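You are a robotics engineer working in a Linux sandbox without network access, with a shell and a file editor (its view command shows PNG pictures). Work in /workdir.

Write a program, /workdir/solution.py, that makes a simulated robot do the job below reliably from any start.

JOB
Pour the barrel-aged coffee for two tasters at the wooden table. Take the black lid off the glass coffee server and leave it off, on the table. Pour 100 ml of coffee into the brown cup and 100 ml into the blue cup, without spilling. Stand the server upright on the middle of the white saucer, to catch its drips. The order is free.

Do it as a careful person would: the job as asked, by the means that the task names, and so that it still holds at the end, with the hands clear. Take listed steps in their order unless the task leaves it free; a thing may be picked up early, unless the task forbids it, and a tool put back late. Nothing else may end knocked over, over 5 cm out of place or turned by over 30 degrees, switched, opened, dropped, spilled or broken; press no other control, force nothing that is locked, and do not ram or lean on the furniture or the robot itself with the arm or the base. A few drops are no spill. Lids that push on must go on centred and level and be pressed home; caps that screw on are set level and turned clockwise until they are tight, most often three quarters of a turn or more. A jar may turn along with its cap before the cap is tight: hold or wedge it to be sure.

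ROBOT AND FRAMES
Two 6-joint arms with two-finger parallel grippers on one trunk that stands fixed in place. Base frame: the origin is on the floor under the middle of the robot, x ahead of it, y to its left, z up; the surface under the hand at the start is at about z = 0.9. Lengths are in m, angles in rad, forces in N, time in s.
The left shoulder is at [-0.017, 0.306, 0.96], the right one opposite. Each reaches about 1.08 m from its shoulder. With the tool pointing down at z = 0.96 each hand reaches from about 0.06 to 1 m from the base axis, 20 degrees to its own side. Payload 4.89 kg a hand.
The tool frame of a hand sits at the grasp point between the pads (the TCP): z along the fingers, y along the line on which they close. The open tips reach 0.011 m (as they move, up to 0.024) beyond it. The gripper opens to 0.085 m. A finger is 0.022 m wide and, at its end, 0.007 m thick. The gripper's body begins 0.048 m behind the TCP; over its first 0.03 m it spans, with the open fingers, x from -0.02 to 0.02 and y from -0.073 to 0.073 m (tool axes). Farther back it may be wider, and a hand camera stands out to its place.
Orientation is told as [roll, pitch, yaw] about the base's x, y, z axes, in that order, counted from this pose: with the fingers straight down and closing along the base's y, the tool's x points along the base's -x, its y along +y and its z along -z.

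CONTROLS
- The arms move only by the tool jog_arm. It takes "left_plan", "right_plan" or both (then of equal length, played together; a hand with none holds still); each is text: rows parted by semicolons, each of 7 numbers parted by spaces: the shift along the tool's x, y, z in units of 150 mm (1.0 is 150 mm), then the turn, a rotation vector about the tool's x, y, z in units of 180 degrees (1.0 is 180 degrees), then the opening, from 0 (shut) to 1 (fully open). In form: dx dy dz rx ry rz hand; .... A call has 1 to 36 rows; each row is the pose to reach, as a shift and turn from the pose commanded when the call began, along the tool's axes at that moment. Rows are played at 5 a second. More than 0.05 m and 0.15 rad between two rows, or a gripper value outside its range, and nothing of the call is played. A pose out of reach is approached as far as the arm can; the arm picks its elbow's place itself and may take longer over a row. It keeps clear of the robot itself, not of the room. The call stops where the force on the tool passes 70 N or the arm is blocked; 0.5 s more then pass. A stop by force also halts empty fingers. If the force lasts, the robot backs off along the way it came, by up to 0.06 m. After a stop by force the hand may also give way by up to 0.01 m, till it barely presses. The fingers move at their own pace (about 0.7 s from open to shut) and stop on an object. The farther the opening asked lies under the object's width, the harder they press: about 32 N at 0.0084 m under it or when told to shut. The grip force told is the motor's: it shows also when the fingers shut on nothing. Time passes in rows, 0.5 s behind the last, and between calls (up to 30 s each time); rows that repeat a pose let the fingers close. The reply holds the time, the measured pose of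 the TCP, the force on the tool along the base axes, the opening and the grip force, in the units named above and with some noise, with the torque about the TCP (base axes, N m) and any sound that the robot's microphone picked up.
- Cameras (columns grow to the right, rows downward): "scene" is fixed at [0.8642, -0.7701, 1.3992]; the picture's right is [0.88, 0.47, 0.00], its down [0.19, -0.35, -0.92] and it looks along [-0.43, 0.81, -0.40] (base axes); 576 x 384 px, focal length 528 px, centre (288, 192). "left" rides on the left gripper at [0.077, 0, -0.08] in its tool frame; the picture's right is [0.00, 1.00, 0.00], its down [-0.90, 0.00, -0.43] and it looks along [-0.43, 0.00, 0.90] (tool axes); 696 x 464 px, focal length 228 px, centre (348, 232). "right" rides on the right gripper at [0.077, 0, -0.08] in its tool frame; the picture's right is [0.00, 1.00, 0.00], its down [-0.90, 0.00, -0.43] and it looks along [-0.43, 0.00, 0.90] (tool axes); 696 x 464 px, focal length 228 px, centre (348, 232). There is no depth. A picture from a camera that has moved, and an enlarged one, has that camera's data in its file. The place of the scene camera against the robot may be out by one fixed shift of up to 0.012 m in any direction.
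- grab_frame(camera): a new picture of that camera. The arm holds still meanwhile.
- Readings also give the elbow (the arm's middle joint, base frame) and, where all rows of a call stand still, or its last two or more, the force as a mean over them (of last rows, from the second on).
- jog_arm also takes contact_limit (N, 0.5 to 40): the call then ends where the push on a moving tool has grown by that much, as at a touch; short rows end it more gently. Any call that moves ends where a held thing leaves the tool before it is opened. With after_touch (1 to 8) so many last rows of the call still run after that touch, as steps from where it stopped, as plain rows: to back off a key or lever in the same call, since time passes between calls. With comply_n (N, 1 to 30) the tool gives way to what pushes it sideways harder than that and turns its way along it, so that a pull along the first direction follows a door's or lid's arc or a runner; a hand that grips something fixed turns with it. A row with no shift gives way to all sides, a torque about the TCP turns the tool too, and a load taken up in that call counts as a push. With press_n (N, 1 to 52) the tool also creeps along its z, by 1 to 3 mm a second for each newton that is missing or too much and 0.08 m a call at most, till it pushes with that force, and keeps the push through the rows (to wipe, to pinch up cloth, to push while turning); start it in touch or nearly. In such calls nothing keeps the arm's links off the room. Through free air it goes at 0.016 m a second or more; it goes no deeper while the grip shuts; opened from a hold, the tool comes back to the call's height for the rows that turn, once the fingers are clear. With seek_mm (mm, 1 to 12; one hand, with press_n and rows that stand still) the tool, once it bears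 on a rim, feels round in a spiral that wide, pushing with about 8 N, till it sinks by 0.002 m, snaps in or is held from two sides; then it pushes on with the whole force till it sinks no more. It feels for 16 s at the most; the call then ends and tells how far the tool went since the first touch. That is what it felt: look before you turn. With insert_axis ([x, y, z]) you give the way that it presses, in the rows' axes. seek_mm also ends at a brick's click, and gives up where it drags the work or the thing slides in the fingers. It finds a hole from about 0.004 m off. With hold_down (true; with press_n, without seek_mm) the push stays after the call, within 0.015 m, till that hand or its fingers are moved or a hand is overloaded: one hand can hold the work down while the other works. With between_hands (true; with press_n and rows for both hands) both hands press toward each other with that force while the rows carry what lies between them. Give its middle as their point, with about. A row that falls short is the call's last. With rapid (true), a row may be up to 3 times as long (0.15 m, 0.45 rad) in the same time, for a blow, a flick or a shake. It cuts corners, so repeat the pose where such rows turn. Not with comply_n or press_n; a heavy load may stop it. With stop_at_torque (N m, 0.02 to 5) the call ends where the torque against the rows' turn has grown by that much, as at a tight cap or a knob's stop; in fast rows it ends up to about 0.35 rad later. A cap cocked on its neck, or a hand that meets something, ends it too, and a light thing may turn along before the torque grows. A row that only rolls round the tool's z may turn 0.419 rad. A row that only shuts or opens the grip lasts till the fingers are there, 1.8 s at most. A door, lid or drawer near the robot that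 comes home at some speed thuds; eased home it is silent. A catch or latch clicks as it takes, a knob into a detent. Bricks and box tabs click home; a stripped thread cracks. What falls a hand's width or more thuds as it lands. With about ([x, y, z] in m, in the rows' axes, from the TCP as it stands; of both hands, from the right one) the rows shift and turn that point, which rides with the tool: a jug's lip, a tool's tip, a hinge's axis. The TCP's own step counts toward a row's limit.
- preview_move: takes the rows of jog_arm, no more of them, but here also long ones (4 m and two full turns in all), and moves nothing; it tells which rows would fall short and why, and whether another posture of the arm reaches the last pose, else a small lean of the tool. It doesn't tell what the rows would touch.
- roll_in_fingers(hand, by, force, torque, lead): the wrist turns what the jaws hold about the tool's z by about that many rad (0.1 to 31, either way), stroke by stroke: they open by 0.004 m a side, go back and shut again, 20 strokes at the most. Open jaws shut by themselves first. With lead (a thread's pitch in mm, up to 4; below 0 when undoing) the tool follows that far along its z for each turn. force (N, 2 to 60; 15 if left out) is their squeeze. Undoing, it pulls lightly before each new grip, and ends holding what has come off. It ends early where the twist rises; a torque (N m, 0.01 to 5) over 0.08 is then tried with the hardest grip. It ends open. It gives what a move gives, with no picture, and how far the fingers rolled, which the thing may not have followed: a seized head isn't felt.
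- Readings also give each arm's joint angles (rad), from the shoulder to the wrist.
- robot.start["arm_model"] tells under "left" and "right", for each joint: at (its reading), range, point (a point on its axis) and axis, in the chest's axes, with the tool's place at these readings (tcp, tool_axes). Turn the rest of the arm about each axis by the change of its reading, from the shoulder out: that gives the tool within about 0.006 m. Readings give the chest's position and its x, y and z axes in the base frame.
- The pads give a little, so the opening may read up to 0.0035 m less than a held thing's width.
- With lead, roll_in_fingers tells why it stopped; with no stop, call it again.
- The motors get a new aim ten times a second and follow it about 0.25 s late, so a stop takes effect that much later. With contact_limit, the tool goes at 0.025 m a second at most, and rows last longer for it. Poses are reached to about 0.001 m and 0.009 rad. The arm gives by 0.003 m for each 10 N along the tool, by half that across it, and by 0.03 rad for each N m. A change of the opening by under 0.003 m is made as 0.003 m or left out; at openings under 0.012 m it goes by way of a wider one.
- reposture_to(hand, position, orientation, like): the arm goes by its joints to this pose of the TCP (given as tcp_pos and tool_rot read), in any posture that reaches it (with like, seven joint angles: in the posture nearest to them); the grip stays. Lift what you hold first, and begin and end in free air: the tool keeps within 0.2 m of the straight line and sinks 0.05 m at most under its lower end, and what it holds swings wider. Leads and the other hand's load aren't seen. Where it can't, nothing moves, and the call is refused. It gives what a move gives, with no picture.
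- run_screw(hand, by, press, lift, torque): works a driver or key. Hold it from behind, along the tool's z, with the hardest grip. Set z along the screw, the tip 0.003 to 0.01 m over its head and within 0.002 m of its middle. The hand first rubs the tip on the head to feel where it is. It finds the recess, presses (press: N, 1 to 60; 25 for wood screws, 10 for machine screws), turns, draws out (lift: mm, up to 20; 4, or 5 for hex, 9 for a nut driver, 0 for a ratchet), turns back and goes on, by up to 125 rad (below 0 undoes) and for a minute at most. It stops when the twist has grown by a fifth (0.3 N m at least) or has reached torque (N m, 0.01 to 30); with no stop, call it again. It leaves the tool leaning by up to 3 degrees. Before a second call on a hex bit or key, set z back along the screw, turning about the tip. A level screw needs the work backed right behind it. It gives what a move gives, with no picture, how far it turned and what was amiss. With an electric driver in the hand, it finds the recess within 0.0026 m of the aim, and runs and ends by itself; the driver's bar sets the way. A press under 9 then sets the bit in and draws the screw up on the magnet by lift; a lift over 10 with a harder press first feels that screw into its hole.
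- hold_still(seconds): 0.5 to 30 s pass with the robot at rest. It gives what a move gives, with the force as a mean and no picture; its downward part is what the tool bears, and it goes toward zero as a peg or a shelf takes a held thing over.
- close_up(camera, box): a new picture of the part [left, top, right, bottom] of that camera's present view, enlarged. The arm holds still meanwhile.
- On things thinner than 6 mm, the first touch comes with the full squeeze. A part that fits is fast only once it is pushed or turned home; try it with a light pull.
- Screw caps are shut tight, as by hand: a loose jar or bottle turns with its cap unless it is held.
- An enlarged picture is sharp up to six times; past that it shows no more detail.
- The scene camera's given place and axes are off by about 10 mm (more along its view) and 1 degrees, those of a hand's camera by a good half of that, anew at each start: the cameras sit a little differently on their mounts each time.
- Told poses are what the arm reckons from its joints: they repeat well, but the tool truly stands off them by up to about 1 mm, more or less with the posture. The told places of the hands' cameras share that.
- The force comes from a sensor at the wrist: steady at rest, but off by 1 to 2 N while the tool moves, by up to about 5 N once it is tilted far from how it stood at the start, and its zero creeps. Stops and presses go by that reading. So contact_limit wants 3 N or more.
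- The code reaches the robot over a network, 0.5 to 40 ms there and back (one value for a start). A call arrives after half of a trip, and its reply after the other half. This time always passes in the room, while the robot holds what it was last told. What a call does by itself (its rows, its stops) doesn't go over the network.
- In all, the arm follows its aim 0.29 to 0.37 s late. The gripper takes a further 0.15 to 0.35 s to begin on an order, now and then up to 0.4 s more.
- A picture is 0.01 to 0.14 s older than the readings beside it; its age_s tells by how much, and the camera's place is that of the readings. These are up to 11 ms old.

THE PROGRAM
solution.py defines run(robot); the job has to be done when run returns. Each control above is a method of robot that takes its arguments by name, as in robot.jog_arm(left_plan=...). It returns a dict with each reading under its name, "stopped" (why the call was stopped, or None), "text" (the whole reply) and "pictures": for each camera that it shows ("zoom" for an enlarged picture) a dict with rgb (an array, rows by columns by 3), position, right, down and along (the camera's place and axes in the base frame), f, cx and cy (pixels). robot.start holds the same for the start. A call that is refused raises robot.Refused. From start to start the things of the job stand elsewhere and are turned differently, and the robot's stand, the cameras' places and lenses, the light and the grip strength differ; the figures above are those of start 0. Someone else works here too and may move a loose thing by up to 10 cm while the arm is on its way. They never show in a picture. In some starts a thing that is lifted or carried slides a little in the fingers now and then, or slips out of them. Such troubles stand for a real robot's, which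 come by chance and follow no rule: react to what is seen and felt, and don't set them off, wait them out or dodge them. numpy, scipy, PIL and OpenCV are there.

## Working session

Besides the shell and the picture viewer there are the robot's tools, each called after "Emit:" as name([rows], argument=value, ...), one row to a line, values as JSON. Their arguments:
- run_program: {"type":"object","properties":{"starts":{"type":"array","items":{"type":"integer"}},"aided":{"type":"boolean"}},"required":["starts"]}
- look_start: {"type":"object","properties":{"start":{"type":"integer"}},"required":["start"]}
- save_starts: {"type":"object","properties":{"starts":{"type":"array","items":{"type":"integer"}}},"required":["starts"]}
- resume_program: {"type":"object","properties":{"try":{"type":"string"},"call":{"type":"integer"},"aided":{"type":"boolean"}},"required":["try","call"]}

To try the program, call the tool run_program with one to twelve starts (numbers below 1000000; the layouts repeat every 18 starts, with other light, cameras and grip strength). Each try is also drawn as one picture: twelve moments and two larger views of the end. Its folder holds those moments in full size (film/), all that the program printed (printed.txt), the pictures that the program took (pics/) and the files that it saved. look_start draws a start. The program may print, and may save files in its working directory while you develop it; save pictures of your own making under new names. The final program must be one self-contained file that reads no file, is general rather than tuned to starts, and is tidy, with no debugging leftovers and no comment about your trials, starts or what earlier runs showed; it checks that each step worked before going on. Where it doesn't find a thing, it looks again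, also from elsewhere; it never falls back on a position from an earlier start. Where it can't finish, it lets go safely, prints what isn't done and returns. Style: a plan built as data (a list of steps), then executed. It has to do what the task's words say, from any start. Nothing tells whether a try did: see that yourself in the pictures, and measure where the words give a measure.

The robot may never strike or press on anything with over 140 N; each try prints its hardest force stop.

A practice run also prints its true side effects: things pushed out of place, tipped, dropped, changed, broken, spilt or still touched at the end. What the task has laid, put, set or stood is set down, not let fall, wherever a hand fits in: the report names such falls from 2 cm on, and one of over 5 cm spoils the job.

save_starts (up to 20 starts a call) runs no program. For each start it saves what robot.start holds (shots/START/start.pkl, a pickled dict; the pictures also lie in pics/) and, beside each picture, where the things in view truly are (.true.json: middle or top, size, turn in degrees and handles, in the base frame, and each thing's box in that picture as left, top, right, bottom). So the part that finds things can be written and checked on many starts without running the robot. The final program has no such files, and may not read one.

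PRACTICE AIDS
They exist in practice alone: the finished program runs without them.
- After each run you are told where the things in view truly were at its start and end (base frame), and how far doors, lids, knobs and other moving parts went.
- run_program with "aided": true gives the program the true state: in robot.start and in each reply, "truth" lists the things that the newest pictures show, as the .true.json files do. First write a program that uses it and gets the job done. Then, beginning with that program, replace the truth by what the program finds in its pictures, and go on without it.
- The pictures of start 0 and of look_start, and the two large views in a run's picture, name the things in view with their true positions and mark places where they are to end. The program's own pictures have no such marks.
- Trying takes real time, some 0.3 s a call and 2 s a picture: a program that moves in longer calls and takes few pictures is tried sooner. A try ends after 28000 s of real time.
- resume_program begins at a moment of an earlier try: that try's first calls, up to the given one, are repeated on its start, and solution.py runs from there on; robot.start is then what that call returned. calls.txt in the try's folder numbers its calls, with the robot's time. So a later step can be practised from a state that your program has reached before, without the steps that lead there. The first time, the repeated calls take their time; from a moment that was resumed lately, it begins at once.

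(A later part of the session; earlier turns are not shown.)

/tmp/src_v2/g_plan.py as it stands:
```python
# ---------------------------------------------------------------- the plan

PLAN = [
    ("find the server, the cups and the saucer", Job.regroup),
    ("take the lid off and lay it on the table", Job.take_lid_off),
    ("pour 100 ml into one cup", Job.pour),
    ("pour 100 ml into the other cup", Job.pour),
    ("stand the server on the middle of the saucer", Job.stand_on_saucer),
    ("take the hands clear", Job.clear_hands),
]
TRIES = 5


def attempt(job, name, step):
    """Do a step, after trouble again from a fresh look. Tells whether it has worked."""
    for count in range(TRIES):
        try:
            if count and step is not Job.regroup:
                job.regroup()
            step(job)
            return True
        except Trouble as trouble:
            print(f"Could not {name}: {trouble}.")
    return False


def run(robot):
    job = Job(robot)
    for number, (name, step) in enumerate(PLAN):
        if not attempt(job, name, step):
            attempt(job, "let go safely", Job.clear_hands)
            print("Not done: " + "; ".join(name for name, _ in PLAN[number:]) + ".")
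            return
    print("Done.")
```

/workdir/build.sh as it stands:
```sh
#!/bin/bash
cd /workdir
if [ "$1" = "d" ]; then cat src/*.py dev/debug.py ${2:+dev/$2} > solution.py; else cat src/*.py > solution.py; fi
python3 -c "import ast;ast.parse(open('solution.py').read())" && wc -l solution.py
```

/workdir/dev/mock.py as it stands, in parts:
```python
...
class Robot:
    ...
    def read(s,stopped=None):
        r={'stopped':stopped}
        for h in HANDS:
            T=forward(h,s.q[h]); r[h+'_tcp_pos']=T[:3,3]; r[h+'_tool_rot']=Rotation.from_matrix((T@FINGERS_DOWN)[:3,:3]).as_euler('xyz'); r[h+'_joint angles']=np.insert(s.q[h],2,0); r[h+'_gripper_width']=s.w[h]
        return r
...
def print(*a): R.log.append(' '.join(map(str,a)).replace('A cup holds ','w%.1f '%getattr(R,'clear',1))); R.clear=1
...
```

```bash
cd /workdir && sed -n 280,326p src/f_job.py; cat src/a_geometry.py src/b_arm.py src/d_body.py
```

```text
        return shifts[[i for i in np.argsort(-merit) if ease[i] > ENOUGH]]

    def take_lid_off(self):
        body = self.body
        if self.lid_off:
            if self.lid is None:
                print("The lid is off the server, but is not to be seen on the table.")
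            return
        if self.lid_risk(self.server) > 1:
            self.slide_server(self.lid_risk)
        options = [(risk + 0.025 * norm(inverse(hand, 1, tool) - REST[1]), hand, tool) for hand in HANDS
                   for tool, risk in zip(*self.lid_ways(hand, self.server)) if np.isfinite(risk)]
        for _, hand, tool in sorted(options, key=lambda option: option[0])[:12]:
            for shift in self.lid_spots(hand, tool)[:1]:
                self.grasp_lid(hand, tool)
                self.lay_lid_down(hand, shift)
                return
        raise Trouble("there is no way to take the lid off")

    def grasp_lid(self, hand, tool):
        body, seat = self.body, up(LID_SEAT) @ self.server
        body.opening[hand] = KNOB_OPENING
        self.travel(hand, inverse(hand, 1, up(0.05) @ tool))
        lid, share = fit_outline([body.look(hand)], "lid", seat)
        if share < 0.25 + 25 * apart(lid, seat):
            raise Trouble("the lid is not where it was")
        tool = pose(lid[:3, 3] - seat[:3, 3]) @ tool
        body.line(hand, up(0.012) @ tool)
        body.settle(hand, up(0.012) @ tool)
        touched = body.line(hand, up(-0.008) @ tool, SLOW, touch=4)
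        if not touched or abs(body.tool(hand)[2, 3] - tool[2, 3]) > 0.008:
            raise Trouble("the lid was not felt on the server")
        body.shift(hand, 0.004 * Z)
        if not 0.04 < body.grip(hand, 0) < 0.05:
            body.grip(hand, KNOB_OPENING)
            raise Trouble("the knob is not between the fingers")
        self.lid_off = True

    def lay_lid_down(self, hand, shift):
        body, taken = self.body, self.body.tool(hand)
        laid = pose(shift - LID_SEAT * Z) @ taken
        try:
            body.follow(hand, np.array([up(0.03) @ taken, up(0.03) @ pose(shift) @ taken, up(0.02) @ laid]), CALM)
        finally:
            if body.width(hand) > 0.03:
                body.shift(hand, (laid[2, 3] - 0.02 - body.tool(hand)[2, 3]) * Z, SLOW, touch=4)
            body.grip(hand, KNOB_OPENING)
"""Take the lid off a coffee server, pour 100 ml into each of two cups, stand the server on a saucer.

Lengths are in m, angles in rad, poses are 4x4 matrices in the base frame.
"""
import copy
import itertools
import math
from dataclasses import dataclass, field, replace
from functools import cached_property, lru_cache

import cv2
import numpy as np
from scipy import ndimage
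from scipy.optimize import least_squares
from scipy.spatial.transform import Rotation

rad = np.radians
X, Y, Z = np.eye(3)
HANDS = ("left", "right")
TABLE_Z = 0.9


class Trouble(Exception):
    """A step has not worked; it may be tried again."""


class NoWay(Trouble):
    """No clear way was found; the arm is in free air."""


class Bump(Trouble):
    """An arm has run into something."""


# ---------------------------------------------------------------- geometry

def vec(x, y, z):
    return np.stack(np.broadcast_arrays(x, y, z), -1).astype(float)


def norm(v):
    return np.linalg.norm(v, axis=-1)


def unit(v):
    return v / np.maximum(norm(v), 1e-12)[..., None]


def dot(a, b):
    return (a * b).sum(-1)


def heading(azimuth):
    return vec(np.cos(azimuth), np.sin(azimuth), 0)


def wrap(angle):
    return (angle + np.pi) % (2 * np.pi) - np.pi


def pose(position=(0, 0, 0), axes=np.eye(3)):
    position = np.asarray(position, float)
    out = np.zeros(np.broadcast_shapes(position.shape[:-1], axes.shape[:-2]) + (4, 4))
    out[..., :3, :3], out[..., :3, 3], out[..., 3, 3] = axes, position, 1
    return out


def turn(axis, angle):
    vectors = np.asarray(angle, float)[..., None] * axis
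    axes = Rotation.from_rotvec(vectors.reshape(-1, 3)).as_matrix()
    return pose(axes=axes.reshape(vectors.shape[:-1] + (3, 3)))


def nudge(six):
    """The pose for a shift and a rotation vector."""
    return pose(six[:3], Rotation.from_rotvec(six[3:]).as_matrix())


def offset(a, b):
    """The shift and the rotation vector from pose a to pose b, in a's axes."""
    step = np.linalg.inv(a) @ b
    return np.concatenate([step[..., :3, 3], Rotation.from_matrix(step[..., :3, :3]).as_rotvec()], -1)


def apply(frame, points):
    return points @ np.swapaxes(frame[..., :3, :3], -1, -2) + frame[..., None, :3, 3]


def combos(*values):
    """Every combination of the values, as one flat array for each argument."""
    return [a.ravel() for a in np.meshgrid(*values, indexing="ij")]


def between(a, b, count):
    return np.array([a @ nudge(offset(a, b) * t) for t in np.linspace(0, 1, count)])


# ---------------------------------------------------------------- the arms
# Joints are the six that move. The left arm is the mirror image of the right one.

SHOULDER = np.array([0.06, -0.42, 0.96])
UPPER_ARM, FOREARM, WRIST_SIDE, WRIST_LINK, TOOL_LENGTH = 0.425, 0.392, 0.134, 0.1, 0.242
JOINT_LOW = np.array([-0.5, -0.85, 0.1, -1.13, -2.5, -3.03])
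JOINT_HIGH = np.array([2.0, 1.6, 2.8, 4.7, 2.5, 3.03])
MIRROR = {"left": np.array([1, -1, 1]), "right": np.array([1, 1, 1])}
FULL_OPENING = 0.085
FINGERS_DOWN = pose(axes=np.diag([-1.0, 1.0, -1.0]))
CAMERA_MOUNT = pose([0.077, 0, -0.08], Rotation.from_euler("zy", [90, -25.5], degrees=True).as_matrix())

# Resting joints for the two postures of the wrist: +1 suits a steep hand, -1 a level one.
REST = {1: np.array([-0.3, -0.45, 1.55, 1.1, 1.57, 0.0]),
        -1: np.array([-0.3, -0.45, 1.55, -0.6, -1.57, 0.0])}
CROSSING = {wrist: np.array([-0.3, -0.45, 1.55, 0.3, 0.35 * wrist, 0.0]) for wrist in REST}
JOINT_SPREAD = np.array([0.3, 0.3, 0.35, 0.5, 0.5, 0.7])

# Balls (x, y, z, radius) that cover the hand in its tool frame, with the fingers shut.
HAND_BALLS = np.array([
    [0, 0, -0.255, 0.046], [0, 0, -0.21, 0.044], [0, 0, -0.165, 0.044], [0, 0, -0.125, 0.042],
    [0.085, 0, -0.095, 0.027], [0.055, 0, -0.115, 0.015], [-0.044, 0, -0.118, 0.022],
    [-0.044, 0, -0.098, 0.022], [0, 0, -0.085, 0.034], [0, 0.04, -0.062, 0.022], [0, -0.04, -0.062, 0.022],
    [0, 0.022, -0.03, 0.018], [0, -0.022, -0.03, 0.018], [0, 0, 0.006, 0.019], [0, 0, 0.006, 0.019]])
FINGER_TRAVEL = np.outer([0] * 9 + [0.15, -0.15, 0.4, -0.4, 0.5, -0.5], Y)  # of these balls, for each m of opening
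LIMB_RADII = np.repeat([0.056, 0.058, 0.04, 0.05, 0.067, 0.044], [7, 3, 7, 1, 1, 6])
ARM_RADII = np.concatenate([LIMB_RADII, HAND_BALLS[:, 3]])


def skeleton(q):
    """Elbow, three wrist points, the arm plane's normal and the tool's x and z, for a right arm."""
    q0, q1, q2, q3, q4, q5 = np.moveaxis(q, -1, 0)[..., None]
    out, normal = heading(q0[..., 0]), heading(q0[..., 0] + np.pi / 2)
    link = np.cos(q1 + q2 - q3) * out - np.sin(q1 + q2 - q3) * Z
    elbow = SHOULDER + UPPER_ARM * (np.sin(q1) * out + np.cos(q1) * Z)
    wrist1 = elbow + FOREARM * (np.sin(q1 + q2) * out + np.cos(q1 + q2) * Z)
    wrist2 = wrist1 + WRIST_SIDE * normal
    z = np.cos(q4) * normal + np.sin(q4) * np.cross(normal, link)
    x = -np.cos(q5) * link - np.sin(q5) * np.cross(z, link)
    return elbow, wrist1, wrist2, wrist2 + WRIST_LINK * link, normal, x, z


def forward(hand, q):
    *_, wrist3, _, x, z = (v * MIRROR[hand] for v in skeleton(q))
    return pose(wrist3 + TOOL_LENGTH * z, np.stack([x, np.cross(z, x), z], -1))


def joint_room(q):
    """How far the joints are from their limits and from the wrist's singular posture."""
    return np.minimum(np.minimum(q - JOINT_LOW, JOINT_HIGH - q).min(-1), np.abs(q[..., 4]) - 0.25)


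def within_range(q, wrist):
    return np.where(((joint_room(q) > 0) & (q[..., 4] * wrist > 0))[..., None], q, np.nan)


def inverse(hand, wrist, tool):
    """Joints for tool poses in one posture of the wrist; NaN where they are out of reach."""
    x, z, tcp = (tool[..., :3, i] * MIRROR[hand] for i in (0, 2, 3))
    wrist3 = tcp - TOOL_LENGTH * z - SHOULDER
    with np.errstate(invalid="ignore", divide="ignore"):
        q0 = np.arctan2(wrist3[..., 1], wrist3[..., 0]) - np.arcsin(WRIST_SIDE / norm(wrist3[..., :2]))
        out, normal = heading(q0), heading(q0 + np.pi / 2)
        q4 = wrist * np.arccos(dot(z, normal))
        link = np.cross(z, normal) / np.sin(q4)[..., None]
        q5 = np.arctan2(-dot(x, np.cross(z, link)), -dot(x, link))
        wrist1 = wrist3 - WRIST_LINK * link
        ahead, high = dot(wrist1, out), wrist1[..., 2]
        q2 = np.arccos((ahead ** 2 + high ** 2 - UPPER_ARM ** 2 - FOREARM ** 2) / (2 * UPPER_ARM * FOREARM))
        q1 = np.arctan2(ahead, high) - np.arctan2(FOREARM * np.sin(q2), UPPER_ARM + FOREARM * np.cos(q2))
        q3 = wrap(q1 + q2 - np.arctan2(dot(link, out), link[..., 2])) + np.pi / 2
    return within_range(np.stack([q0, q1, q2, q3, q4, q5], -1), wrist)


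def arm_balls(hand, q, opening):
    """Centres of the balls that cover an arm, matching ARM_RADII."""
    elbow, wrist1, wrist2, wrist3, normal, _, _ = skeleton(q)
    limbs = [(SHOULDER + 0.138 * normal, elbow + 0.138 * normal, 7),
             (elbow + 0.02 * normal, elbow + 0.14 * normal, 3),
             (elbow + 0.007 * normal, wrist1 + 0.007 * normal, 9),
             (wrist1 - 0.012 * normal, wrist2 - 0.035 * normal, 3),
             (wrist2 - 0.15 * (wrist3 - wrist2), wrist3, 3)]
    centres = np.concatenate([np.linspace(a, b, n, axis=-2) for a, b, n in limbs], -2) * MIRROR[hand]
    return np.concatenate([centres, apply(forward(hand, q), HAND_BALLS[:, :3] + opening * FINGER_TRAVEL)], -2)


def ball_gap(centres, radii, others, other_radii):
    """The narrowest gap between two sets of balls."""
    squares = (dot(centres, centres)[..., None] + dot(others, others)[..., None, :]
               - 2 * centres @ np.swapaxes(others, -1, -2))
    return (np.sqrt(np.maximum(squares, 0)) - radii[:, None] - other_radii).min((-2, -1))


def post_gap(centres, radii, posts):
    """The narrowest gap between balls and upright cylinders (x, y, radius, top)."""
    aside = norm(centres[..., None, :2] - posts[:, :2]) - posts[:, 2]
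    above = centres[..., None, 2] - posts[:, 3]
    gap = np.hypot(np.maximum(aside, 0), np.maximum(above, 0)) + np.minimum(np.maximum(aside, above), 0)
    return (gap - radii[:, None]).min((-2, -1))


def in_sight(eyes, points, centres, radii):
    """For each eye and point, whether no ball lies between them."""
    rays, balls = points - eyes[..., None, :], centres - eyes[..., None, :]
    along = unit(rays) @ np.swapaxes(balls, -1, -2)
    near = dot(balls, balls)[..., None, :] - along ** 2 < radii ** 2
    return ~(near & (along > 0) & (along < norm(rays)[..., None])).any(-1)


# ---------------------------------------------------------------- the robot's controls

ROW_UNITS = np.repeat([0.15, np.pi], 3)
BRISK, CALM, SLOW = np.array([0.035, 0.11]), np.array([0.02, 0.06]), np.array([0.005, 0.02])  # m and rad a row


def row_count(steps, pace):
    return np.maximum(norm(steps[..., :3]) / pace[0], norm(steps[..., 3:]) / pace[1])


class Body:
    """The robot in terms of poses, joints and views."""

    def __init__(self, robot):
        self.robot, self.readings = robot, dict(robot.start)
        self.opening = {hand: min(self.width(hand), FULL_OPENING) for hand in HANDS}
        self.mounts = {hand: np.zeros(6) for hand in HANDS}
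        self.wood_colour = {}

    def call(self, control, **arguments):
        try:
            reply = getattr(self.robot, control)(**arguments)
        except self.robot.Refused as refusal:
            raise Trouble(f"{control} was refused: {refusal}") from None
        self.readings.update(reply)
        return reply

    def joints(self, hand):
        return np.delete(self.readings[f"{hand}_joint angles"], 2)

    def wrist(self, hand):
        return 1 if self.joints(hand)[4] > 0 else -1

    def width(self, hand):
        return self.readings[f"{hand}_gripper_width"]

    def tool(self, hand):
        axes = Rotation.from_euler("xyz", self.readings[f"{hand}_tool_rot"]).as_matrix()
        return pose(self.readings[f"{hand}_tcp_pos"], axes) @ FINGERS_DOWN

    def jog(self, hand, steps, rest=2, touch=None):
        """Play steps from the commanded pose and rest at the last. Tells whether a touch ended them."""
        rows = np.column_stack([steps / ROW_UNITS, np.full(len(steps), self.opening[hand] / FULL_OPENING)])
        rows = [" ".join(f"{value:.5f}" for value in row) for row in rows]
        arguments = {f"{hand}_plan": ";".join(rows + rows[-1:] * rest)}
        if steps.any() and "fall short" in self.call("preview_move", **arguments)["text"]:
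            raise NoWay(f"the {hand} arm would fall short")
        if touch:
            arguments["contact_limit"] = touch
        stopped = self.call("jog_arm", **arguments)["stopped"]
        if not stopped or touch and "as much as was asked" in stopped:
            return bool(stopped)
        raise Trouble(stopped) if "left the tool" in stopped else Bump(stopped)

    def follow(self, hand, path, pace, touch=None):
        """Move through a chain of tool poses. Tells whether a touch ended the move."""
        path = np.concatenate([self.tool(hand)[None], path])
        length = np.concatenate([[0], np.cumsum(row_count(offset(path[:-1], path[1:]), pace))])
        marks = np.linspace(0, length[-1], int(length[-1]) + 2)[1:]
        index, part = np.divmod(np.interp(marks, length, np.arange(len(path))).clip(0, len(path) - 1.0001), 1)
        rows = np.array([path[i] @ nudge(offset(path[i], path[i + 1]) * t) for i, t in zip(index.astype(int), part)])
        for chunk in np.array_split(rows, math.ceil(len(rows) / min(34, int(3 / pace[1])))):
            if self.jog(hand, offset(self.tool(hand), chunk), touch=touch):
                return True
            if norm(offset(self.tool(hand), chunk[-1])[:3]) > 0.02:
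                raise Bump(f"the {hand} arm fell short of its aim")
        return False

    def line(self, hand, target, pace=CALM, touch=None):
        return self.follow(hand, between(self.tool(hand), target, 8)[1:], pace, touch)

    def shift(self, hand, by, pace=CALM, touch=None):
        return self.line(hand, pose(by) @ self.tool(hand), pace, touch)

    def settle(self, hand, target):
        """Take out what a long move has left of error."""
        if row_count(offset(self.tool(hand), target), np.array([0.001, 0.012])) > 1:
            self.line(hand, target)

    def grip(self, hand, opening):
        """Move the fingers and give the width at which they end."""
        self.opening[hand] = opening
        self.jog(hand, np.zeros((1, 6)), rest=4)
        return self.width(hand)

    def wait(self, seconds):
        self.call("hold_still", seconds=seconds)

    def reposture(self, hand, q):
        tool = forward(hand, q)
        orientation = Rotation.from_matrix((tool @ FINGERS_DOWN)[:3, :3]).as_euler("xyz")
        self.call("reposture_to", hand=hand, position=tool[:3, 3].tolist(), orientation=orientation.tolist(),
                  like=np.insert(q, 2, 0).tolist())
        if np.abs(self.joints(hand) - q).max() > 0.2:
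            raise Trouble(f"the {hand} wrist did not turn over")

    def look(self, hand):
        picture = self.call("grab_frame", camera=hand)["pictures"][hand]
        return View(hand, picture, self.mounts, self.width(hand), self.wood_colour.get(hand))

    def zoom(self, view, point, radius):
        """A new, enlarged picture of the surroundings of a point that a view shows."""
        middle = view.project(point)
        extent = np.abs(view.project(point + radius * view.frame[:3, :2].T) - middle).max()
        half = np.array([1.5, 1]) * max(extent, 39)
        middle = np.clip(middle, half, 2 * view.centre - half)
        box = np.concatenate([middle - half, middle + half]).round().astype(int).tolist()
        picture = self.call("close_up", camera=view.camera, box=box)["pictures"]["zoom"]
        return View(view.camera, picture, self.mounts, None, view.wood_colour)
```

```bash
cd /workdir && cat src/c_vision.py
```

```text
# ---------------------------------------------------------------- the things
# Each has its frame at the middle of its foot. The server's x points to its handle.

CUP_RADIUS, CUP_HEIGHT = 0.0495, 0.058
SAUCER_RADIUS, SAUCER_HEIGHT = 0.0745, 0.019
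ON_SAUCER = TABLE_Z + 0.01
KNOB_RADIUS, KNOB_LAID = 0.0228, 0.02
LID_SEAT, LID_PLATE = 0.106, 0.012  # how high the lid sits on the server, and its plate over its foot
TUBE_RADIUS = 0.0046
HANDLE = np.array([[0.0592, 0, 0.1088], [0.0678, 0, 0.1018], [0.0745, 0, 0.0898], [0.0772, 0, 0.0779],
                   [0.0791, 0, 0.062], [0.077, 0, 0.0505], [0.0705, 0, 0.0418]])
# Outline of the server's black collar: radius, height, points, far (1) or near (-1) half, outer (1) or inner (-1) edge.
COLLAR_ARCS = [(0.0426, 0.1074, 36, 1, 1), (0.0412, 0.1074, 72, -1, -1),
               (0.0434, 0.085, 72, -1, 1), (0.0412, 0.085, 72, 1, -1)]
# Inside of a cup: height, radius and the millilitres that wet the wall up to there.
CUP_WALL = np.array([[0.006, 0.022, 0], [0.011, 0.031, 8], [0.017, 0.0352, 27], [0.02, 0.0368, 39],
                     [0.026, 0.0399, 66], [0.032, 0.0422, 97.5], [0.038, 0.0437, 131], [0.053, 0.0457, 225]])
RIMS = {"cup": (CUP_RADIUS, CUP_HEIGHT), "saucer": (SAUCER_RADIUS, SAUCER_HEIGHT)}

# Corners of an open finger's pad, along its outline in the hand's camera.
PAD_CORNERS = np.array([[0.0087, 0.05, 0.0105], [0.0087, 0.0425, 0.0105], [-0.011, 0.0427, 0.0105],
                        [-0.011, 0.0427, -0.02]])

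HOOKED = pose([0.0765, 0, 0.08])  # where the fingers hold the handle

# How far a fit may move a thing along and about its own axes.
SLIDING = np.array([0.03, 0.03, 0, 0, 0, 0])
TURNING = np.array([0.03, 0.03, 0, 0, 0, 0.3])
IN_HAND = np.array([0.002, 0.003, 0.004, 0.15, 0.1, 0.15])
LEANING = np.array([0.004, 0.004, 0.002, 0.1, 0.1, 0.15])
RIM_PLAY = np.array([0.03, 0.03, 0.005, 0, 0, 0])
MOUNT_PLAY = np.array([0.005, 0.005, 0.005, 0.01, 0.01, 0.01])
NEAR_BY, ALL_ROUND = (0.004, 0.002), (0.01, 0.004, 0.002)  # how far edges are searched, pass by pass


def standing(x, y, azimuth=0.0, z=TABLE_Z):
    return pose(vec(x, y, z)) @ turn(Z, azimuth)


def azimuth_of(frame):
    return math.atan2(frame[1, 0], frame[0, 0])


def apart(a, b):
    return norm(a[..., :2, 3] - b[..., :2, 3])


def upright(frame, z):
    return standing(*frame[:2, 3], azimuth_of(frame), z)


def circle(radius, height, eye, count=72):
    """Points of a level circle and, for each, the way out of its outline as seen from eye."""
    out = heading(np.linspace(0, 2 * np.pi, count, endpoint=False))
    points = radius * out + height * Z
    across = unit(np.cross(points - eye, np.cross(Z, out)))
    return points, across * np.sign(dot(across, out))[:, None]


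def tube(line, radius, eye, count=24):
    """The same for both flanks of a tube along a line."""
    at = np.linspace(0, len(line) - 1, count)
    middle, tangent = (np.stack([np.interp(at, np.arange(len(line)), c) for c in a.T], -1)
                       for a in (line, np.gradient(line, axis=0)))
    across = unit(np.cross(tangent, middle - eye))
    across = np.concatenate([across, -across])
    return np.tile(middle, (2, 1)) + radius * across, across


def finger_outline(eye):
    """The same for the pads of the open fingers, in the tool's frame."""
    points, across = [], []
    for side, (start, end) in itertools.product((1, -1), zip(PAD_CORNERS, PAD_CORNERS[1:])):
        line = np.linspace(start, end, 12)[2:-2] * (1, side, 1)
        points.append(line)
        across.append(side * unit(np.cross(line - eye, line[1] - line[0])))
    return np.concatenate(points), np.concatenate(across)


def outline(kind, eye):
    """The outline by which a thing is measured, in its own frame."""
    if kind == "fingers":
        return finger_outline(eye)
    if kind in RIMS:
        return circle(*RIMS[kind], eye)
    if kind == "lid":
        return circle(KNOB_RADIUS, KNOB_LAID, eye)
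    parts = [tube(HANDLE, TUBE_RADIUS, eye)] if kind == "server" else []
    for radius, height, count, side, outward in COLLAR_ARCS:
        points, across = circle(radius, height, eye, count)
        shows = dot(points[:, :2], points[:, :2] - eye[:2]) * side > 0
        parts.append((points[shows], outward * across[shows]))
    return tuple(np.concatenate(p) for p in zip(*parts))


# ---------------------------------------------------------------- pictures

def ramp(value, low, high):
    return np.clip((value - low) / (high - low), 0, 1).astype(np.float32)


def pooled(maps, doubt):
    """Mean of the maps that know a cell, drawn toward zero where few do."""
    return np.nansum(maps, 0) / (np.isfinite(maps).sum(0) + doubt)


class View:
    """A picture with its camera. mounts holds the corrections found for the cameras' told places."""

    def __init__(self, camera, picture, mounts, opening=None, wood_colour=None):
        self.camera, self.mounts, self.opening = camera, mounts, opening
        self.rgb = np.asarray(picture["rgb"], np.float32)
        self.f, self.centre = picture["f"], np.array([picture["cx"], picture["cy"]])
        axes = np.column_stack([picture[k] for k in ("right", "down", "along")])
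        self.told = pose(picture["position"], Rotation.from_matrix(axes).as_matrix())
        if wood_colour is None:
            r, g, b = np.moveaxis(self.rgb, -1, 0)
            warm = (r > 80) & (g < r) & (g > 0.55 * r) & (b < 0.62 * r)
            wood_colour = np.median(self.rgb[warm], axis=0) if warm.sum() > 500 else np.array([190, 140, 60])
        self.wood_colour = wood_colour

    @property
    def frame(self):
        return self.told @ nudge(self.mounts[self.camera])

    @property
    def eye(self):
        return self.frame[:3, 3]

    def project(self, points):
        local = (points - self.eye) @ self.frame[:3, :3]
        depth = np.where(local[..., 2:] > 0.01, local[..., 2:], np.nan)
        return self.centre + self.f * local[..., :2] / depth

    @cached_property
    def open_sight(self):
        """Where the picture is not covered by its own hand."""
        rows, columns = np.indices(self.rgb.shape[:2])
        if self.opening is None:
            return np.ones(rows.shape, bool)
        tips = np.array([[0.011, 0, 0.024 - 0.0135 * (self.opening / FULL_OPENING) ** 2]])
        column, row = self.project(apply(self.told @ np.linalg.inv(CAMERA_MOUNT), tips))[0]
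        aside, below = np.abs(columns - column) - 2100 * self.opening / 2, rows - row + 6
        fingers = (below > 0) & (aside > -26) & (aside < 36 + np.maximum(0.8 * below, 2.4 * below - 70))
        return ~fingers & (rows < 375)

    def sample(self, image, points, own_hand=False):
        """Values of an image of this view at points in space; NaN where these are out of sight."""
        pixels = np.nan_to_num(self.project(points) - 0.5, nan=-9).astype(np.float32)
        source = np.where(self.open_sight | own_hand, image, np.nan).astype(np.float32)
        return cv2.remap(source, pixels, None, cv2.INTER_LINEAR, borderValue=np.nan)

    @cached_property
    def tone(self):
        """Log of each colour, relative to the table's wood."""
        return np.log((cv2.GaussianBlur(self.rgb, (0, 0), 0.7) + 8) / (self.wood_colour + 8))

    @cached_property
    def pale(self):
        return ramp(self.tone[..., 2] - self.tone[..., 0], 0.3, 0.6) * ramp(self.tone[..., 2], 0.1, 0.4)

    @cached_property
    def dark(self):
        return ramp(self.tone[..., 0], -0.6, -1.1)

    @cached_property
    def green(self):
        red, green, blue = np.moveaxis(self.tone, -1, 0)
        return ramp(green - red, 0.55, 0.75) * ramp(blue - green, 1.0, 0.8)

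    @cached_property
    def wood(self):
        red, green, blue = np.moveaxis(self.tone, -1, 0)
        return ramp(blue - red, 0.62, 0.45) * ramp(red, -0.8, -0.55) * ramp(np.abs(green - red), 0.25, 0.15)


@dataclass
class Edges:
    """Found edges: each says that a point of the thing lies in a plane through the camera."""
    view: View
    points: np.ndarray
    planes: np.ndarray
    share: float

    def misses(self, frame, mount=None):
        """By how many pixels the outline of a thing at frame lies outside each edge."""
        camera = self.view.frame if mount is None else self.view.told @ nudge(mount)
        local = apply(np.linalg.inv(camera) @ frame, self.points)
        return dot(self.planes, local) / norm(local) * min(self.view.f, 600)


def find_edges(view, kind, frame, reach):
    """Search the outline of a thing, expected at frame, up to reach across."""
    own, across = outline(kind, apply(np.linalg.inv(frame), view.eye[None])[0])
    points, across = apply(frame, own), across @ frame[:3, :3].T
    step = 0.4 * np.median(norm(points - view.eye)) / view.f
    count = int(reach / step) + 4
    lines = points[:, None] + across[:, None] * step * np.arange(-count, count + 1)[:, None]
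    red, _, blue = np.moveaxis(view.rgb / view.wood_colour[0], -1, 0)
    image = red - blue if kind == "fingers" else -blue if kind in RIMS else 1.5 * np.sqrt(red + 0.03)
    profile = view.sample(image, lines, kind == "fingers")  # lower on the thing than round it
    seen = np.isfinite(profile).all(1)
    rise = ndimage.gaussian_filter1d(np.nan_to_num(profile), 1.5, order=1, mode="nearest")
    peaks = np.where(rise[:, 1:-1] >= np.maximum(rise[:, :-2], rise[:, 2:]), rise[:, 1:-1], 0)
    best = np.argmax(peaks * np.hanning(4 * count - 1)[count:-count], 1) + 1
    before, peak, after = (rise[np.arange(len(best)), best + k] for k in (-1, 0, 1))
    good = seen & (peaks[np.arange(len(best)), best - 1] > 0.018)
    fine = 0.5 * (before - after) / np.minimum(before - 2 * peak + after, -1e-9)
    rays = unit(points + across * (step * (best + fine - count))[:, None] - view.eye)
    planes = unit(across - dot(across, rays)[:, None] * rays) @ view.frame[:3, :3]
    return Edges(view, own[good], planes[good], good.mean())


def fit_outline(views, kind, frame, reaches=ALL_ROUND, play=SLIDING, pivot=np.eye(4)):
    """Move a thing onto its edges. Gives its frame and, for the best view, the share of edges that agree."""
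    free = play > 0
    for reach in reaches:
        found = [find_edges(v, kind, frame, reach) for v in views]

        def moved(p, start=frame):
            return start @ pivot @ nudge(np.diag(play)[:, free] @ p) @ np.linalg.inv(pivot)

        def misses(p):
            return np.concatenate([e.misses(moved(p)) for e in found] + [p])

        frame = moved(least_squares(misses, np.zeros(free.sum()), loss="cauchy", f_scale=250 * reach).x)
    return frame, max(e.share * np.mean(np.abs(e.misses(frame)) < 1.0) if e.share else 0.0 for e in found)


def find_handle(views, frame):
    """The server's frame turned to where its handle shows best, and how clearly it shows there."""
    frames = frame @ turn(Z, rad(np.arange(0, 360, 2)))
    line = apply(frames, np.concatenate([HANDLE[1:-1], (HANDLE[1:-2] + HANDLE[2:-1]) / 2]))
    contrasts = []
    for view in views:
        across = unit(np.cross(apply(frames, HANDLE[[4]]) - apply(frames, HANDLE[[1]]), line - view.eye))
        on, *beside = (view.sample(view.tone[..., 0], line + k * across) for k in (0, 0.01, -0.01))
        contrast = (np.clip(np.maximum(*beside) - on, 0, 0.6) + np.clip(np.minimum(*beside) - on, -0.3, 0.6)
                    - np.clip(on + 1.2, 0, 0.8))
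        contrasts.append(np.where(np.isfinite(contrast).mean(1) > 0.5, pooled(contrast.T, 0.1), np.nan))
    score = pooled(contrasts, 0.15 * len(views))
    return frames[np.argmax(score)], score.max()


def on_table(frame):
    return frame[2, 3] < TABLE_Z + 0.004


def fit_standing(views, frame):
    """Like fit_outline, for the standing server with its handle any way round. On the saucer it may lean."""
    fits = []
    for reaches in ((0.012, 0.005), (0.004,)):
        turned, clarity = find_handle(views, fit_outline(views, "collar", frame, reaches)[0])
        server, share = fit_outline(views, "server", turned, (0.006, 0.002), TURNING)
        fits.append((server, share * (clarity > 0.3)))
    if not on_table(frame):
        fits = [fit_outline(views, "server", start, reaches, LEANING, pose(0.125 * Z))
                for start in (frame, *(server for server, _ in fits)) for reaches in (NEAR_BY, ALL_ROUND)]
    return max(fits, key=lambda fit: fit[1])


def fit_held(view, frame):
    """Like fit_outline, for the server that may have swung about its handle."""
    swings = [HOOKED @ turn(X, roll) @ turn(Z, yaw) @ np.linalg.inv(HOOKED)
              for roll, yaw in itertools.product(rad([0, -12, 12]), repeat=2)]
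    starts = [(frame, NEAR_BY)] + [(frame @ swing, ALL_ROUND) for swing in swings]

    def merit(fit):
        moved = offset(frame @ HOOKED, fit[0] @ HOOKED)
        return fit[1] - 2 * norm(moved[:3]) - 0.3 * norm(moved[3:])

    return max((fit_outline([view], "server", *start, IN_HAND, HOOKED) for start in starts), key=merit)


def far_wall(cup, eyes, count, heights):
    """For each eye, points on the cup's inside that faces it: count columns of these heights."""
    away = cup[:3, 3] - eyes
    out = heading(np.arctan2(away[..., 1:2], away[..., :1]) + rad(np.linspace(-60, 60, count)))
    return cup[:3, 3] + out[..., None, :] * np.interp(heights, *CUP_WALL.T[:2])[:, None] + heights[:, None] * Z


def coffee_in(view, cup, obstacles):
    """The millilitres in a cup, from how high the coffee reaches on its far wall where no obstacle hides that."""
    cup, share = fit_outline([view], "cup", cup, (0.006, 0.002, 0.001), RIM_PLAY)
    heights = np.arange(CUP_WALL[-1, 0], CUP_WALL[0, 0], -0.0001)
    wall = far_wall(cup, view.eye, 61, heights)
    shade = view.sample(view.rgb[..., 1], wall)
    white = np.nan_to_num(shade[:, :30].mean(1), nan=1).clip(min=1)
    clear = in_sight(view.eye, wall[:, :300:60], *obstacles).all(1)
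    lit = white > max(0.3 * view.wood_colour[1], 0.6 * np.percentile(white, 75))
    usable = clear & lit & np.isfinite(shade).all(1)
    if share < 0.25 or usable.sum() < 10:
        raise Trouble("the inside of the cup is not in sight")
    rays = view.eye - wall
    exits = wall + rays * ((CUP_HEIGHT - heights) / rays[..., 2])[..., None]
    hidden = norm(exits[..., :2] - cup[:2, 3]) > CUP_RADIUS - 0.004
    profile = np.ma.median(np.ma.array(shade / white[:, None], mask=hidden)[usable], 0).filled(1)
    if profile.min() > 0.35:
        return 0.0
    dry = max(np.argmax(profile <= 0.35) - 45, 0)  # on the wall above the meniscus
    level = heights[dry + np.argmax(profile[dry:] < 0.75 * profile[dry])]
    return float(np.interp(level, *CUP_WALL.T[::2]))


# ---------------------------------------------------------------- searching the table

CELL = 0.004
GRID = np.stack(np.meshgrid(np.arange(0.1, 1.3, CELL), np.arange(-0.65, 0.65, CELL), indexing="ij"), -1)


def layer(height):
    return vec(GRID[..., 0], GRID[..., 1], TABLE_Z + height)


def ring_mean(values, inner, outer):
    """Mean of a grid over a ring round each cell; NaN where less than 60 % of the ring is known."""
    span = np.arange(-int(outer / CELL), int(outer / CELL) + 1) * CELL
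    distance = np.hypot(*np.meshgrid(span, span))
    ring = ((distance >= inner) & (distance <= outer)).astype(np.float32)
    known = cv2.filter2D(np.isfinite(values).astype(np.float32), -1, ring, borderType=cv2.BORDER_CONSTANT)
    total = cv2.filter2D(np.nan_to_num(values), -1, ring, borderType=cv2.BORDER_CONSTANT)
    return np.where(known > 0.6 * ring.sum(), total / np.maximum(known, 1), np.nan)


def likeness(view, kind):
    """For each cell, how much the view looks as if the thing stood there."""
    if kind in RIMS:
        radius, height = RIMS[kind]
        pale = view.sample(view.pale, layer(height))
        return ring_mean(pale, radius - 0.011, radius - 0.002) - ring_mean(pale, radius + 0.004, radius + 0.014)
    if kind == "lid":
        dark = view.sample(view.dark, layer(KNOB_LAID))
        return ring_mean(dark, 0, KNOB_RADIUS - 0.002) - 2 * ring_mean(dark, 0.047, 0.06)
    collar = view.sample(view.dark, layer(0.1))
    return (ring_mean(collar, 0.034, 0.043) + ring_mean(view.sample(view.dark, layer(0.015)), 0, 0.05)) / 2 \
        - 0.8 * ring_mean(collar, 0.085, 0.11)


def search(views, kind, count=1, slack=0.0, allowed=True):
    """The likeliest places of a thing, as (x, y) and likeness."""
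    size = 2 * int(slack / CELL) + 1
    maps = [likeness(v, kind) for v in views]
    maps = [np.where(np.isfinite(m), ndimage.maximum_filter(np.nan_to_num(m, nan=-1), size), np.nan) for m in maps]
    score = ndimage.gaussian_filter(pooled(maps, 0.15 * len(views)), 0.8) * allowed
    places = []
    for _ in range(count):
        best = np.unravel_index(np.argmax(score), score.shape)
        places.append((GRID[best], score[best]))
        score = np.where(norm(GRID - GRID[best]) < 0.09, 0, score)
    return places


def finger_edges(views):
    """The tool's pose and the edges of its open fingers, from one hand's views merged for the most wood behind."""
    merged, pictures = copy.copy(views[0]), np.array([view.rgb for view in views])
    merged.rgb = np.take_along_axis(pictures, (pictures[..., :1] - pictures[..., 2:]).argmax(0)[None], 0)[0]
    tool = merged.told @ np.linalg.inv(CAMERA_MOUNT)
    seen, share = fit_outline([merged], "fingers", tool, (0.013, 0.008, 0.004, 0.002), MOUNT_PLAY)
    return [(tool, find_edges(merged, "fingers", seen, 0.003))] if share > 0.7 else []


def calibrate(views, things, mounts):
    """Fit the cameras' true mounts to their own open fingers and to round things (kind, frame) on the table."""
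    fingers = [found for hand in HANDS for found in finger_edges([v for v in views if v.camera == hand])]
    frames = [frame for _, frame in things]
    for reach in (0.004, 0.0025):
        rims = []
        for view, (i, (kind, _)) in itertools.product(views, enumerate(things)):
            seen, share = fit_outline([view], kind, frames[i], (0.02, 0.008, reach))
            if share > 0.6 and norm(seen[:2, 3] - frames[i][:2, 3]) < 5 * reach + 0.005:
                rims.append((i, find_edges(view, kind, seen, reach)))

        def misses(p):
            mount, blur = dict(zip(HANDS, p[:12].reshape(2, 6))), dict(zip(HANDS, 100 * p[12:16].reshape(2, 2)))
            places = standing(*p[16:].reshape(-1, 2).T)
            return np.concatenate(
                [e.misses(places[i], mount[e.view.camera]) - blur[e.view.camera][0] for i, e in rims]
                + [2 * (e.misses(tool, mount[e.view.camera]) - blur[e.view.camera][1]) for tool, e in fingers]
                + [six / MOUNT_PLAY for six in mount.values()] + list(blur.values()))

        start = np.concatenate([mounts[hand] for hand in HANDS] + [np.zeros(4)] + [f[:2, 3] for f in frames])
        fit = least_squares(misses, start, loss="soft_l1", f_scale=0.4, x_scale=0.01).x
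        mounts.update(zip(HANDS, fit[:12].reshape(2, 6)))
        frames = standing(*fit[16:].reshape(-1, 2).T)


def spot(views, kind, allowed=True, guesses=()):
    """The frame of a thing that the views show within the allowed cells or near a guess, or None."""
    places = search(views, kind, 4 if kind == "server" else 1, allowed=allowed)
    starts = [*guesses, *(standing(*xy) for xy, score in places if score > 0.2 or kind == "server")]
    fits = [fit_standing(views, start) if kind == "server" else fit_outline(views, kind, start) for start in starts]
    frame, share = max(fits, key=lambda fit: fit[1], default=(None, 0))
    return frame if share > 0.33 else None


def find_bag(views):
    """Where the tall green coffee bag stands, or None: below its green, a column that hides the wood."""
    green = pooled([ring_mean(v.sample(v.green, layer(0.16)), 0, 0.04) for v in views], 0.15 * len(views))
    if green.max() < 0.08:
        return None
    solid = sum(pooled([ring_mean(1 - v.sample(v.wood, layer(height)), 0, 0.04) for v in views], 0.3)
                for height in (0.02, 0.06, 0.1, 0.14, 0.17))
    return GRID[np.unravel_index(np.argmax(solid * (green > 0.4 * green.max())), green.shape)]


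def bare_table(views):
    """The cells where most views show bare wood."""
    return pooled([v.sample(v.wood, layer(0)) for v in views], 0.3) > 0.45


def cells_near(frame, distance):
    return norm(GRID - frame[:2, 3]) < distance
```

```bash
cd /workdir && cat src/e_planning.py; cat dev/S.sh dev/mockall.sh; tail -c 200 src/f_job.py | cat -A | tail -5
```

```text
# ---------------------------------------------------------------- finding room and ways

TABLE_POST = (10.2, 0.0, 10.0, TABLE_Z + 0.015)  # as high as the flat things on it
POLE_POST = (0.03, 0.0, 0.05, 2.0)
SERVER_BALLS = np.array([[*(0.045 * heading(a) + 0.018 * Z), 0.019] for a in rad(np.arange(0, 360, 45))]
                        + [[0, 0, 0.05, 0.052], [0, 0, 0.09, 0.047]])
ENOUGH, AMPLE = 0.008, 0.04  # gaps to plan with
REGRIP, HOPELESS = 0.3, 99  # Choices are weighed by risks: that of a new grip on the server, that of a dead end.
SAUCER, TABLE = 2, 3  # where the server may stop, besides the cups 0 and 1
LEVEL = pose(axes=np.array([[0.0, 0, 1], [0, -1, 0], [1, 0, 0]]))  # fingers along x, camera on top
LOOK_BACK = pose(axes=np.column_stack([Y, -Z, -X]))  # an upright camera that looks along -x
STAND_OFF = 0.07  # from where a hand measures the handle
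LIP = np.array([-0.052, 0, 0.119])
POUR_TILTS = rad([0, 8, 16, 24, 32, 40, 50, 60, 70, 82, 94])
LIP_HEIGHTS = np.array([0.21, 0.2, 0.191, 0.181, 0.164, 0.145, 0.12, 0.103, 0.093, 0.09, 0.09])
AZIMUTHS = rad(np.arange(0, 360, 10))


def other(hand):
    return HANDS[hand == "left"]


def up(height):
    return pose(height * Z)


def back(distance):
    return pose(-distance * Z)


def tightness(ease):
    """The risk of working with so little room."""
    return np.where(ease > 0.003, 8 * np.maximum(AMPLE - ease, 0) + 150 * np.maximum(ENOUGH - ease, 0), np.inf)


def covering(hand, q, opening, grip=None):
    """Centres and radii of the balls round an arm, and round the server if it is held with grip."""
    centres = arm_balls(hand, q, opening)
    if grip is None:
        return centres, ARM_RADII
    server = apply(forward(hand, q) @ np.linalg.inv(grip), SERVER_BALLS[:, :3])
    return np.concatenate([centres, server], -2), np.concatenate([ARM_RADII, SERVER_BALLS[:, 3]])


@dataclass
class Space:
    """What one arm has to keep clear of."""
    hand: str
    posts: np.ndarray
    centres: np.ndarray
    radii: np.ndarray
    opening: float = 0.01

    def balls(self):
        """Centres and radii of balls over all that stands taller than the cups."""
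        tall = [(x, y, z, radius) for x, y, radius, top in self.posts[2:] for z in np.arange(TABLE_Z + 0.07, top, 0.04)]
        balls = np.vstack([np.column_stack([self.centres, self.radii]), *tall])
        return balls[:, :3], balls[:, 3]

    def gap(self, q, grip=None):
        """The narrowest gap for each set of joints; -1 where they are out of reach."""
        reachable = np.isfinite(q[..., 0])
        gaps = np.full(reachable.shape, -1.0)
        if reachable.any():
            centres, radii = covering(self.hand, q[reachable], self.opening, grip)
            gaps[reachable] = np.minimum.reduce([
                post_gap(centres[:, 1:], radii[1:], self.posts),
                ball_gap(centres, radii, self.centres, self.radii) - 0.015,
                ball_gap(centres[:, 27:], radii[27:], centres[:, :17], radii[:17]) - 0.008,
                ball_gap(centres[:, 19:27], radii[19:27], centres[:, :7], radii[:7])])
        return gaps

    def ease(self, q, grip=None):
        """Like gap, but also small where a joint is near its limit."""
        return np.fmin(self.gap(q, grip), ENOUGH + 0.12 * (joint_room(q) - 0.1))

    def chain_ease(self, chains, grip=None):
        """The least ease along each chain of joints; below zero where a chain breaks."""
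        ease = np.where((np.abs(np.diff(chains, axis=-2)) < 0.9).all((-2, -1)), 1.0, -1.0)
        for q in np.moveaxis(chains, -2, 0):
            ease[ease > 0] = np.minimum(ease[ease > 0], self.ease(q[ease > 0], grip))
        return ease

    def route(self, start, goal, joints, spread, grip=None):
        """A clear chain of joints from start to goal, both given as parameters of the function joints."""
        end_gaps = self.gap(joints(np.array([start, goal])), grip)
        random = np.random.default_rng(0)

        def clear(a, b, margin):
            path = np.linspace(*np.broadcast_arrays(a, b), 30, axis=-2)
            needed = np.minimum.reduce([gap - 0.003 + 0.025 * norm((path - end) / spread)
                                        for gap, end in zip(end_gaps, (start, goal))])
            q = joints(path)
            smooth = (np.abs(np.diff(q, axis=-2)) < 0.5).all((-2, -1))
            return smooth & (self.gap(q, grip) > np.minimum(needed, margin)).all(-1)

        for margin, scale in ((0.035, 0.0), (0.035, 0.5), (0.03, 1.2), (0.012, 0.7), (0.012, 2.0)):
            count = 80 if scale else 1
            outs, ins = (end + scale * spread * random.normal(size=(count, len(start))) for end in (start, goal))
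            outs, ins = outs[clear(start, outs, margin)], ins[clear(ins, goal, margin)]
            pairs = random.permutation(np.column_stack(combos(np.arange(len(outs)), np.arange(len(ins)))))[:200]
            ways = np.stack(np.broadcast_arrays(start, outs[pairs[:, 0]], ins[pairs[:, 1]], goal), 1)
            ways = ways[clear(ways[:, 1], ways[:, 2], margin)]
            if len(ways):
                way = ways[np.argmin(norm(np.diff(ways, axis=1) / spread).sum(1))]
                return joints(np.concatenate([np.linspace(a, b, 30) for a, b in zip(way, way[1:])]))
        raise NoWay(f"no clear way for the {self.hand} arm")


@dataclass(frozen=True, eq=False)
class Hold:
    """A way to hold the server: an arm, its wrist's posture and the tool's pose in the server's frame."""
    hand: str
    wrist: int
    grip: np.ndarray
    stages: tuple  # (opening, distance short of the grip): the fingers go in, and shut, stage by stage
    untwist: np.ndarray  # from the grip to the pose in which the fingers go in and out
    risk: float

    def joints(self, frames):
        return inverse(self.hand, self.wrist, frames @ self.grip)

    def entering(self, frames, distance=STAND_OFF):
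        """The joints on the fingers' way to the handle."""
        return inverse(self.hand, self.wrist, frames @ self.grip @ self.untwist @ back(distance))

    def ease_standing(self, space, frames):
        """How freely the hand comes to, and lifts, the server that stands at frames."""
        above = up(0.04) @ frames
        return space.chain_ease(np.stack([self.entering(above), self.entering(frames), self.entering(frames, 0),
                                          self.joints(frames), self.joints(above)], -2))

    def branch(self, q):
        """Numbers the ranges of joints (0 to 2) between which the wrist cannot carry the server upright."""
        half_turns = np.round(np.nan_to_num(q[..., 5]) / np.pi)
        passes_over = (half_turns == 1) & (self.wrist == 1 and self.grip[2, 2] < -0.3)
        return np.where(passes_over, 1, half_turns + 1).astype(int)


def hook(hand, wrist, side, pitch, slant):
    """One finger through the handle's ring and one outside it. The thin tips centre the ring for the thicker rest."""
    depth = 0.004 + 0.012 * pitch
    grip, entry = (HOOKED @ turn(Y, -rad(10)) @ turn(Z, side * (np.pi / 2 + angle)) @ turn(Y, pitch) @ LEVEL
                   @ back(depth) for angle in (slant, max(slant, 0)))
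    risk = (np.interp(pitch, rad([0, 8, 16, 23, 30]), [0.02, 0, 0.02, 0.12, 0.5])
            + np.interp(slant, SLANTS, [0, 0.06, 0.16, 0.38, 0.95]))
    return Hold(hand, wrist, grip, ((0.021, 0.018 - depth), (0.0145, 0)), np.linalg.inv(grip) @ entry, risk)


def pinch(hand, tilt, roll):
    """The handle's flanks between the fingers, from above: enough to slide the server, not to lift it."""
    grip = pose([0.074, 0, 0.096]) @ turn(Y, tilt) @ FINGERS_DOWN @ turn(Z, roll) @ back(0.014)
    return Hold(hand, 1, grip, ((0.03, 0),), np.eye(4), 0.1 * abs(tilt))


# A steep hook does not go deep into the ring. In one that slants away from the glass the ring tends to turn off the
# finger. The steadiest is twisted the other way once it is shut, so that the glass leans on the knuckle.
SLANTS = rad([-6, 0, 12, 18, 24])
HOOKS = [hook(*way) for way in itertools.product(HANDS, (1, -1), (1, -1), rad([0, 8, 16, 23, 30]), SLANTS)]
PINCHES = [pinch(*way) for way in itertools.product(HANDS, rad([-25, -12, 0, 12, 25]), (0, np.pi))]
SLIDING_HOLDS = PINCHES + [replace(hold, risk=hold.risk + 1) for hold in HOOKS if hold.risk < 0.1]


def beside_cup(cup, azimuth, lift):
    """The upright server's frame before it pours into a cup, with its handle toward azimuth."""
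    lip = vec(*cup[:2, 3], TABLE_Z + LIP_HEIGHTS[0] + lift) + 0.02 * heading(azimuth)
    return pose(lip) @ turn(Z, azimuth) @ pose(-LIP)


def tilted(frame, tilts):
    """The server's frames as it tips from frame, with its lip sinking straight down."""
    sink = LIP_HEIGHTS[0] - np.interp(tilts, POUR_TILTS, LIP_HEIGHTS)
    return frame[..., None, :, :] @ pose(LIP - sink[:, None] * Z) @ turn(Y, -tilts) @ pose(-LIP)


def next_goals(goals):
    return [goal for goal in goals if goal != SAUCER] or goals


def outlook(risks, stops, goals):
    """For each hold (row) and stop (column): the least risk of meeting all goals if the server goes there next."""
    totals = np.full(risks.shape, np.inf)
    for goal in next_goals(goals):
        rest = [g for g in goals if g != goal]
        after = outlook(risks, stops, rest).min(1, keepdims=True) if rest else 0
        totals = np.where(stops == goal, risks + after, totals)
    for _ in range(3):
        taken_anew = (risks + totals.min(1, keepdims=True)).min(0)
        totals = np.where(stops == TABLE, risks + REGRIP + taken_anew.clip(max=HOPELESS), totals)
    return totals


@lru_cache(16)
def viewpoints(hand, *point):
    """Joints at which a hand's camera has a point in its picture, shuffled; the camera's places; their costs."""
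    grid = combos(rad(np.arange(0, 360, 20)), rad([36, 47, 58, 69]), [0.25, 0.33, 0.43, 0.55],
                  rad([0, 90, 180, 270]), np.arange(4), (1, -1))
    azimuth, elevation, distance, roll, aim, wrist = grid
    aside, down = rad([[0, 32, -32, 0], [0, 10, 10, 28]])[:, aim]
    cameras = (pose(point) @ turn(Z, azimuth) @ turn(Y, -elevation) @ pose(distance[:, None] * X)
               @ LOOK_BACK @ turn(Z, roll) @ turn(X, -down) @ turn(Y, aside))
    q = inverse(hand, wrist, cameras @ np.linalg.inv(CAMERA_MOUNT))
    cost = 0.06 * distance + 0.03 * np.abs(elevation - rad(50)) + 0.005 * (aim > 0)
    chosen = np.random.default_rng(0).permutation(np.flatnonzero(joint_room(q) > 0.25))
    return q[chosen], cameras[chosen, :3, 3], cost[chosen]


#!/bin/bash
# S.sh run: per start: holds, swings, troubles
cd /workdir
for d in runs/$1_start*; do echo "${d##*start}: $(grep -E '\] (swing|> reach_handle|!|held|HEARD)' $d/log.txt | sed -E "s/^\[[0-9]+ [0-9]+s\] //; s/> reach_handle \('(.)[a-z]*', (-?1), '?([^')]*)'?\)/<\1\2 \3>/; s/held (.)[a-z]* 1 .* share ([0-9.]*) .*tilt ([0-9]*)\).*/\1\2 T\3/; s/held (.)[a-z]* 1 .* share ([0-9.]*) .*/\1\2/; s/swing ([0-9.inf]*) .*/s\1;/" | tr '\n' ' ' | cut -c1-${W:-400})"; done
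#!/bin/bash
cd /workdir; export OMP_NUM_THREADS=1 OPENBLAS_NUM_THREADS=1
echo "$@" | tr ' ' '\n' | xargs -P2 -I{} sh -c 'timeout 400 python3 dev/mock.py {} || echo {} TIMEOUT' 2>&1 | sed 's/ 99 ml.//g; s/calls.*gap -[0-9]*//; s/ c1.0/ c/g; s/\/s0//g; s/Could not [^:]*:/!/g' | sort -n | cut -c1-300
        if self.hold is None:$
            self.survey()$
        self.chart = None$
$
$
```

```bash
cd /workdir && python3 - <<'E'
import re
s=open('src/g_plan.py').read().lstrip('\n')
open('src/g_plan.py','w').write(s)
E
./build.sh && cat > dev/lint.py <<'E'
import ast, re, collections
src=open('/workdir/solution.py').read()
lines=src.split('\n')
for i,l in enumerate(lines,1):
    if len(l)>120: print('long',i,len(l))
    if l!=l.rstrip(): print('trail',i)
for m in re.finditer(r'\n{4,}',src): print('blank',src[:m.start()].count('\n')+1)
for m in re.finditer(r'[^\n]\n\n?(def |class |# -----)',src):
    n=src[:m.start()].count('\n')+1
    if not lines[n-1].startswith(('@','#')): print('few blank',n)
t=ast.parse(src)
loads=collections.Counter(); defs=[]
for n in ast.walk(t):
    if isinstance(n,ast.Name) and isinstance(n.ctx,ast.Load): loads[n.id]+=1
    if isinstance(n,ast.Attribute) and isinstance(n.ctx,ast.Load): loads[n.attr]+=1
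for n in ast.walk(t):
    if isinstance(n,(ast.FunctionDef,ast.ClassDef)) and not loads[n.name] and not n.name.startswith('__'): print('unused def',n.name)
    if isinstance(n,ast.Name) and isinstance(n.ctx,ast.Store) and not loads[n.id] and n.id!='_': print('unused name',n.id,n.lineno)
    if isinstance(n,ast.Attribute) and isinstance(n.ctx,ast.Store) and not loads[n.attr]: print('unused attr',n.attr,n.lineno)
    if isinstance(n,ast.alias) and not loads[(n.asname or n.name)]: print('unused import',n.name)
for f in ast.walk(t):
    if isinstance(f,ast.FunctionDef):
        l={n.id for n in ast.walk(f) if isinstance(n,ast.Name) and isinstance(n.ctx,ast.Load)}
        for n in ast.walk(f):
            if isinstance(n,ast.Name) and isinstance(n.ctx,ast.Store) and n.id not in l and n.id!='_': print('unused local',f.name,n.id)
            if isinstance(n,ast.arg) and n.arg not in l and n.arg!='self': print('unused arg',f.name,n.arg)
E
python3 dev/lint.py; grep -n -i -E 'start [0-9]|trial|debug|truth|earlier|open\(' solution.py; dev/mockall.sh 0 11 13 7
```

```text
1596 solution.py
unused def run
unused import field
unused local take_lid_off body
0 93s  L-1/-1/p16/s6 (0.58,0.39,120) L+1/+1/p16/s6 c w1.0 c w1.0 s0.8 (0.72,0.10,150) Done.
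7 63s  L-1/-1/p16/s6 c w1.0 (0.38,-0.29,60) R+1/+1/p16/s12 c w1.0 s0.8 (0.39,-0.08,30) Done.
11 43s  pinch left R-1/+1/p8 HIGH70 c w1.0 (0.70,-0.17,-40) R+1/+1/p16/s12 HIGH70 c w1.0 s0.7 (0.40,0.02,50) Done.
13 108s  L+1/-1/p23/s12 (0.50,-0.05,-40) R-1/+1/p16/s6 c w1.0 c w1.0 (0.38,0.19,0) L+1/+1/p30/s12 s0.7 (1.06,0.11,-170) Done.
```

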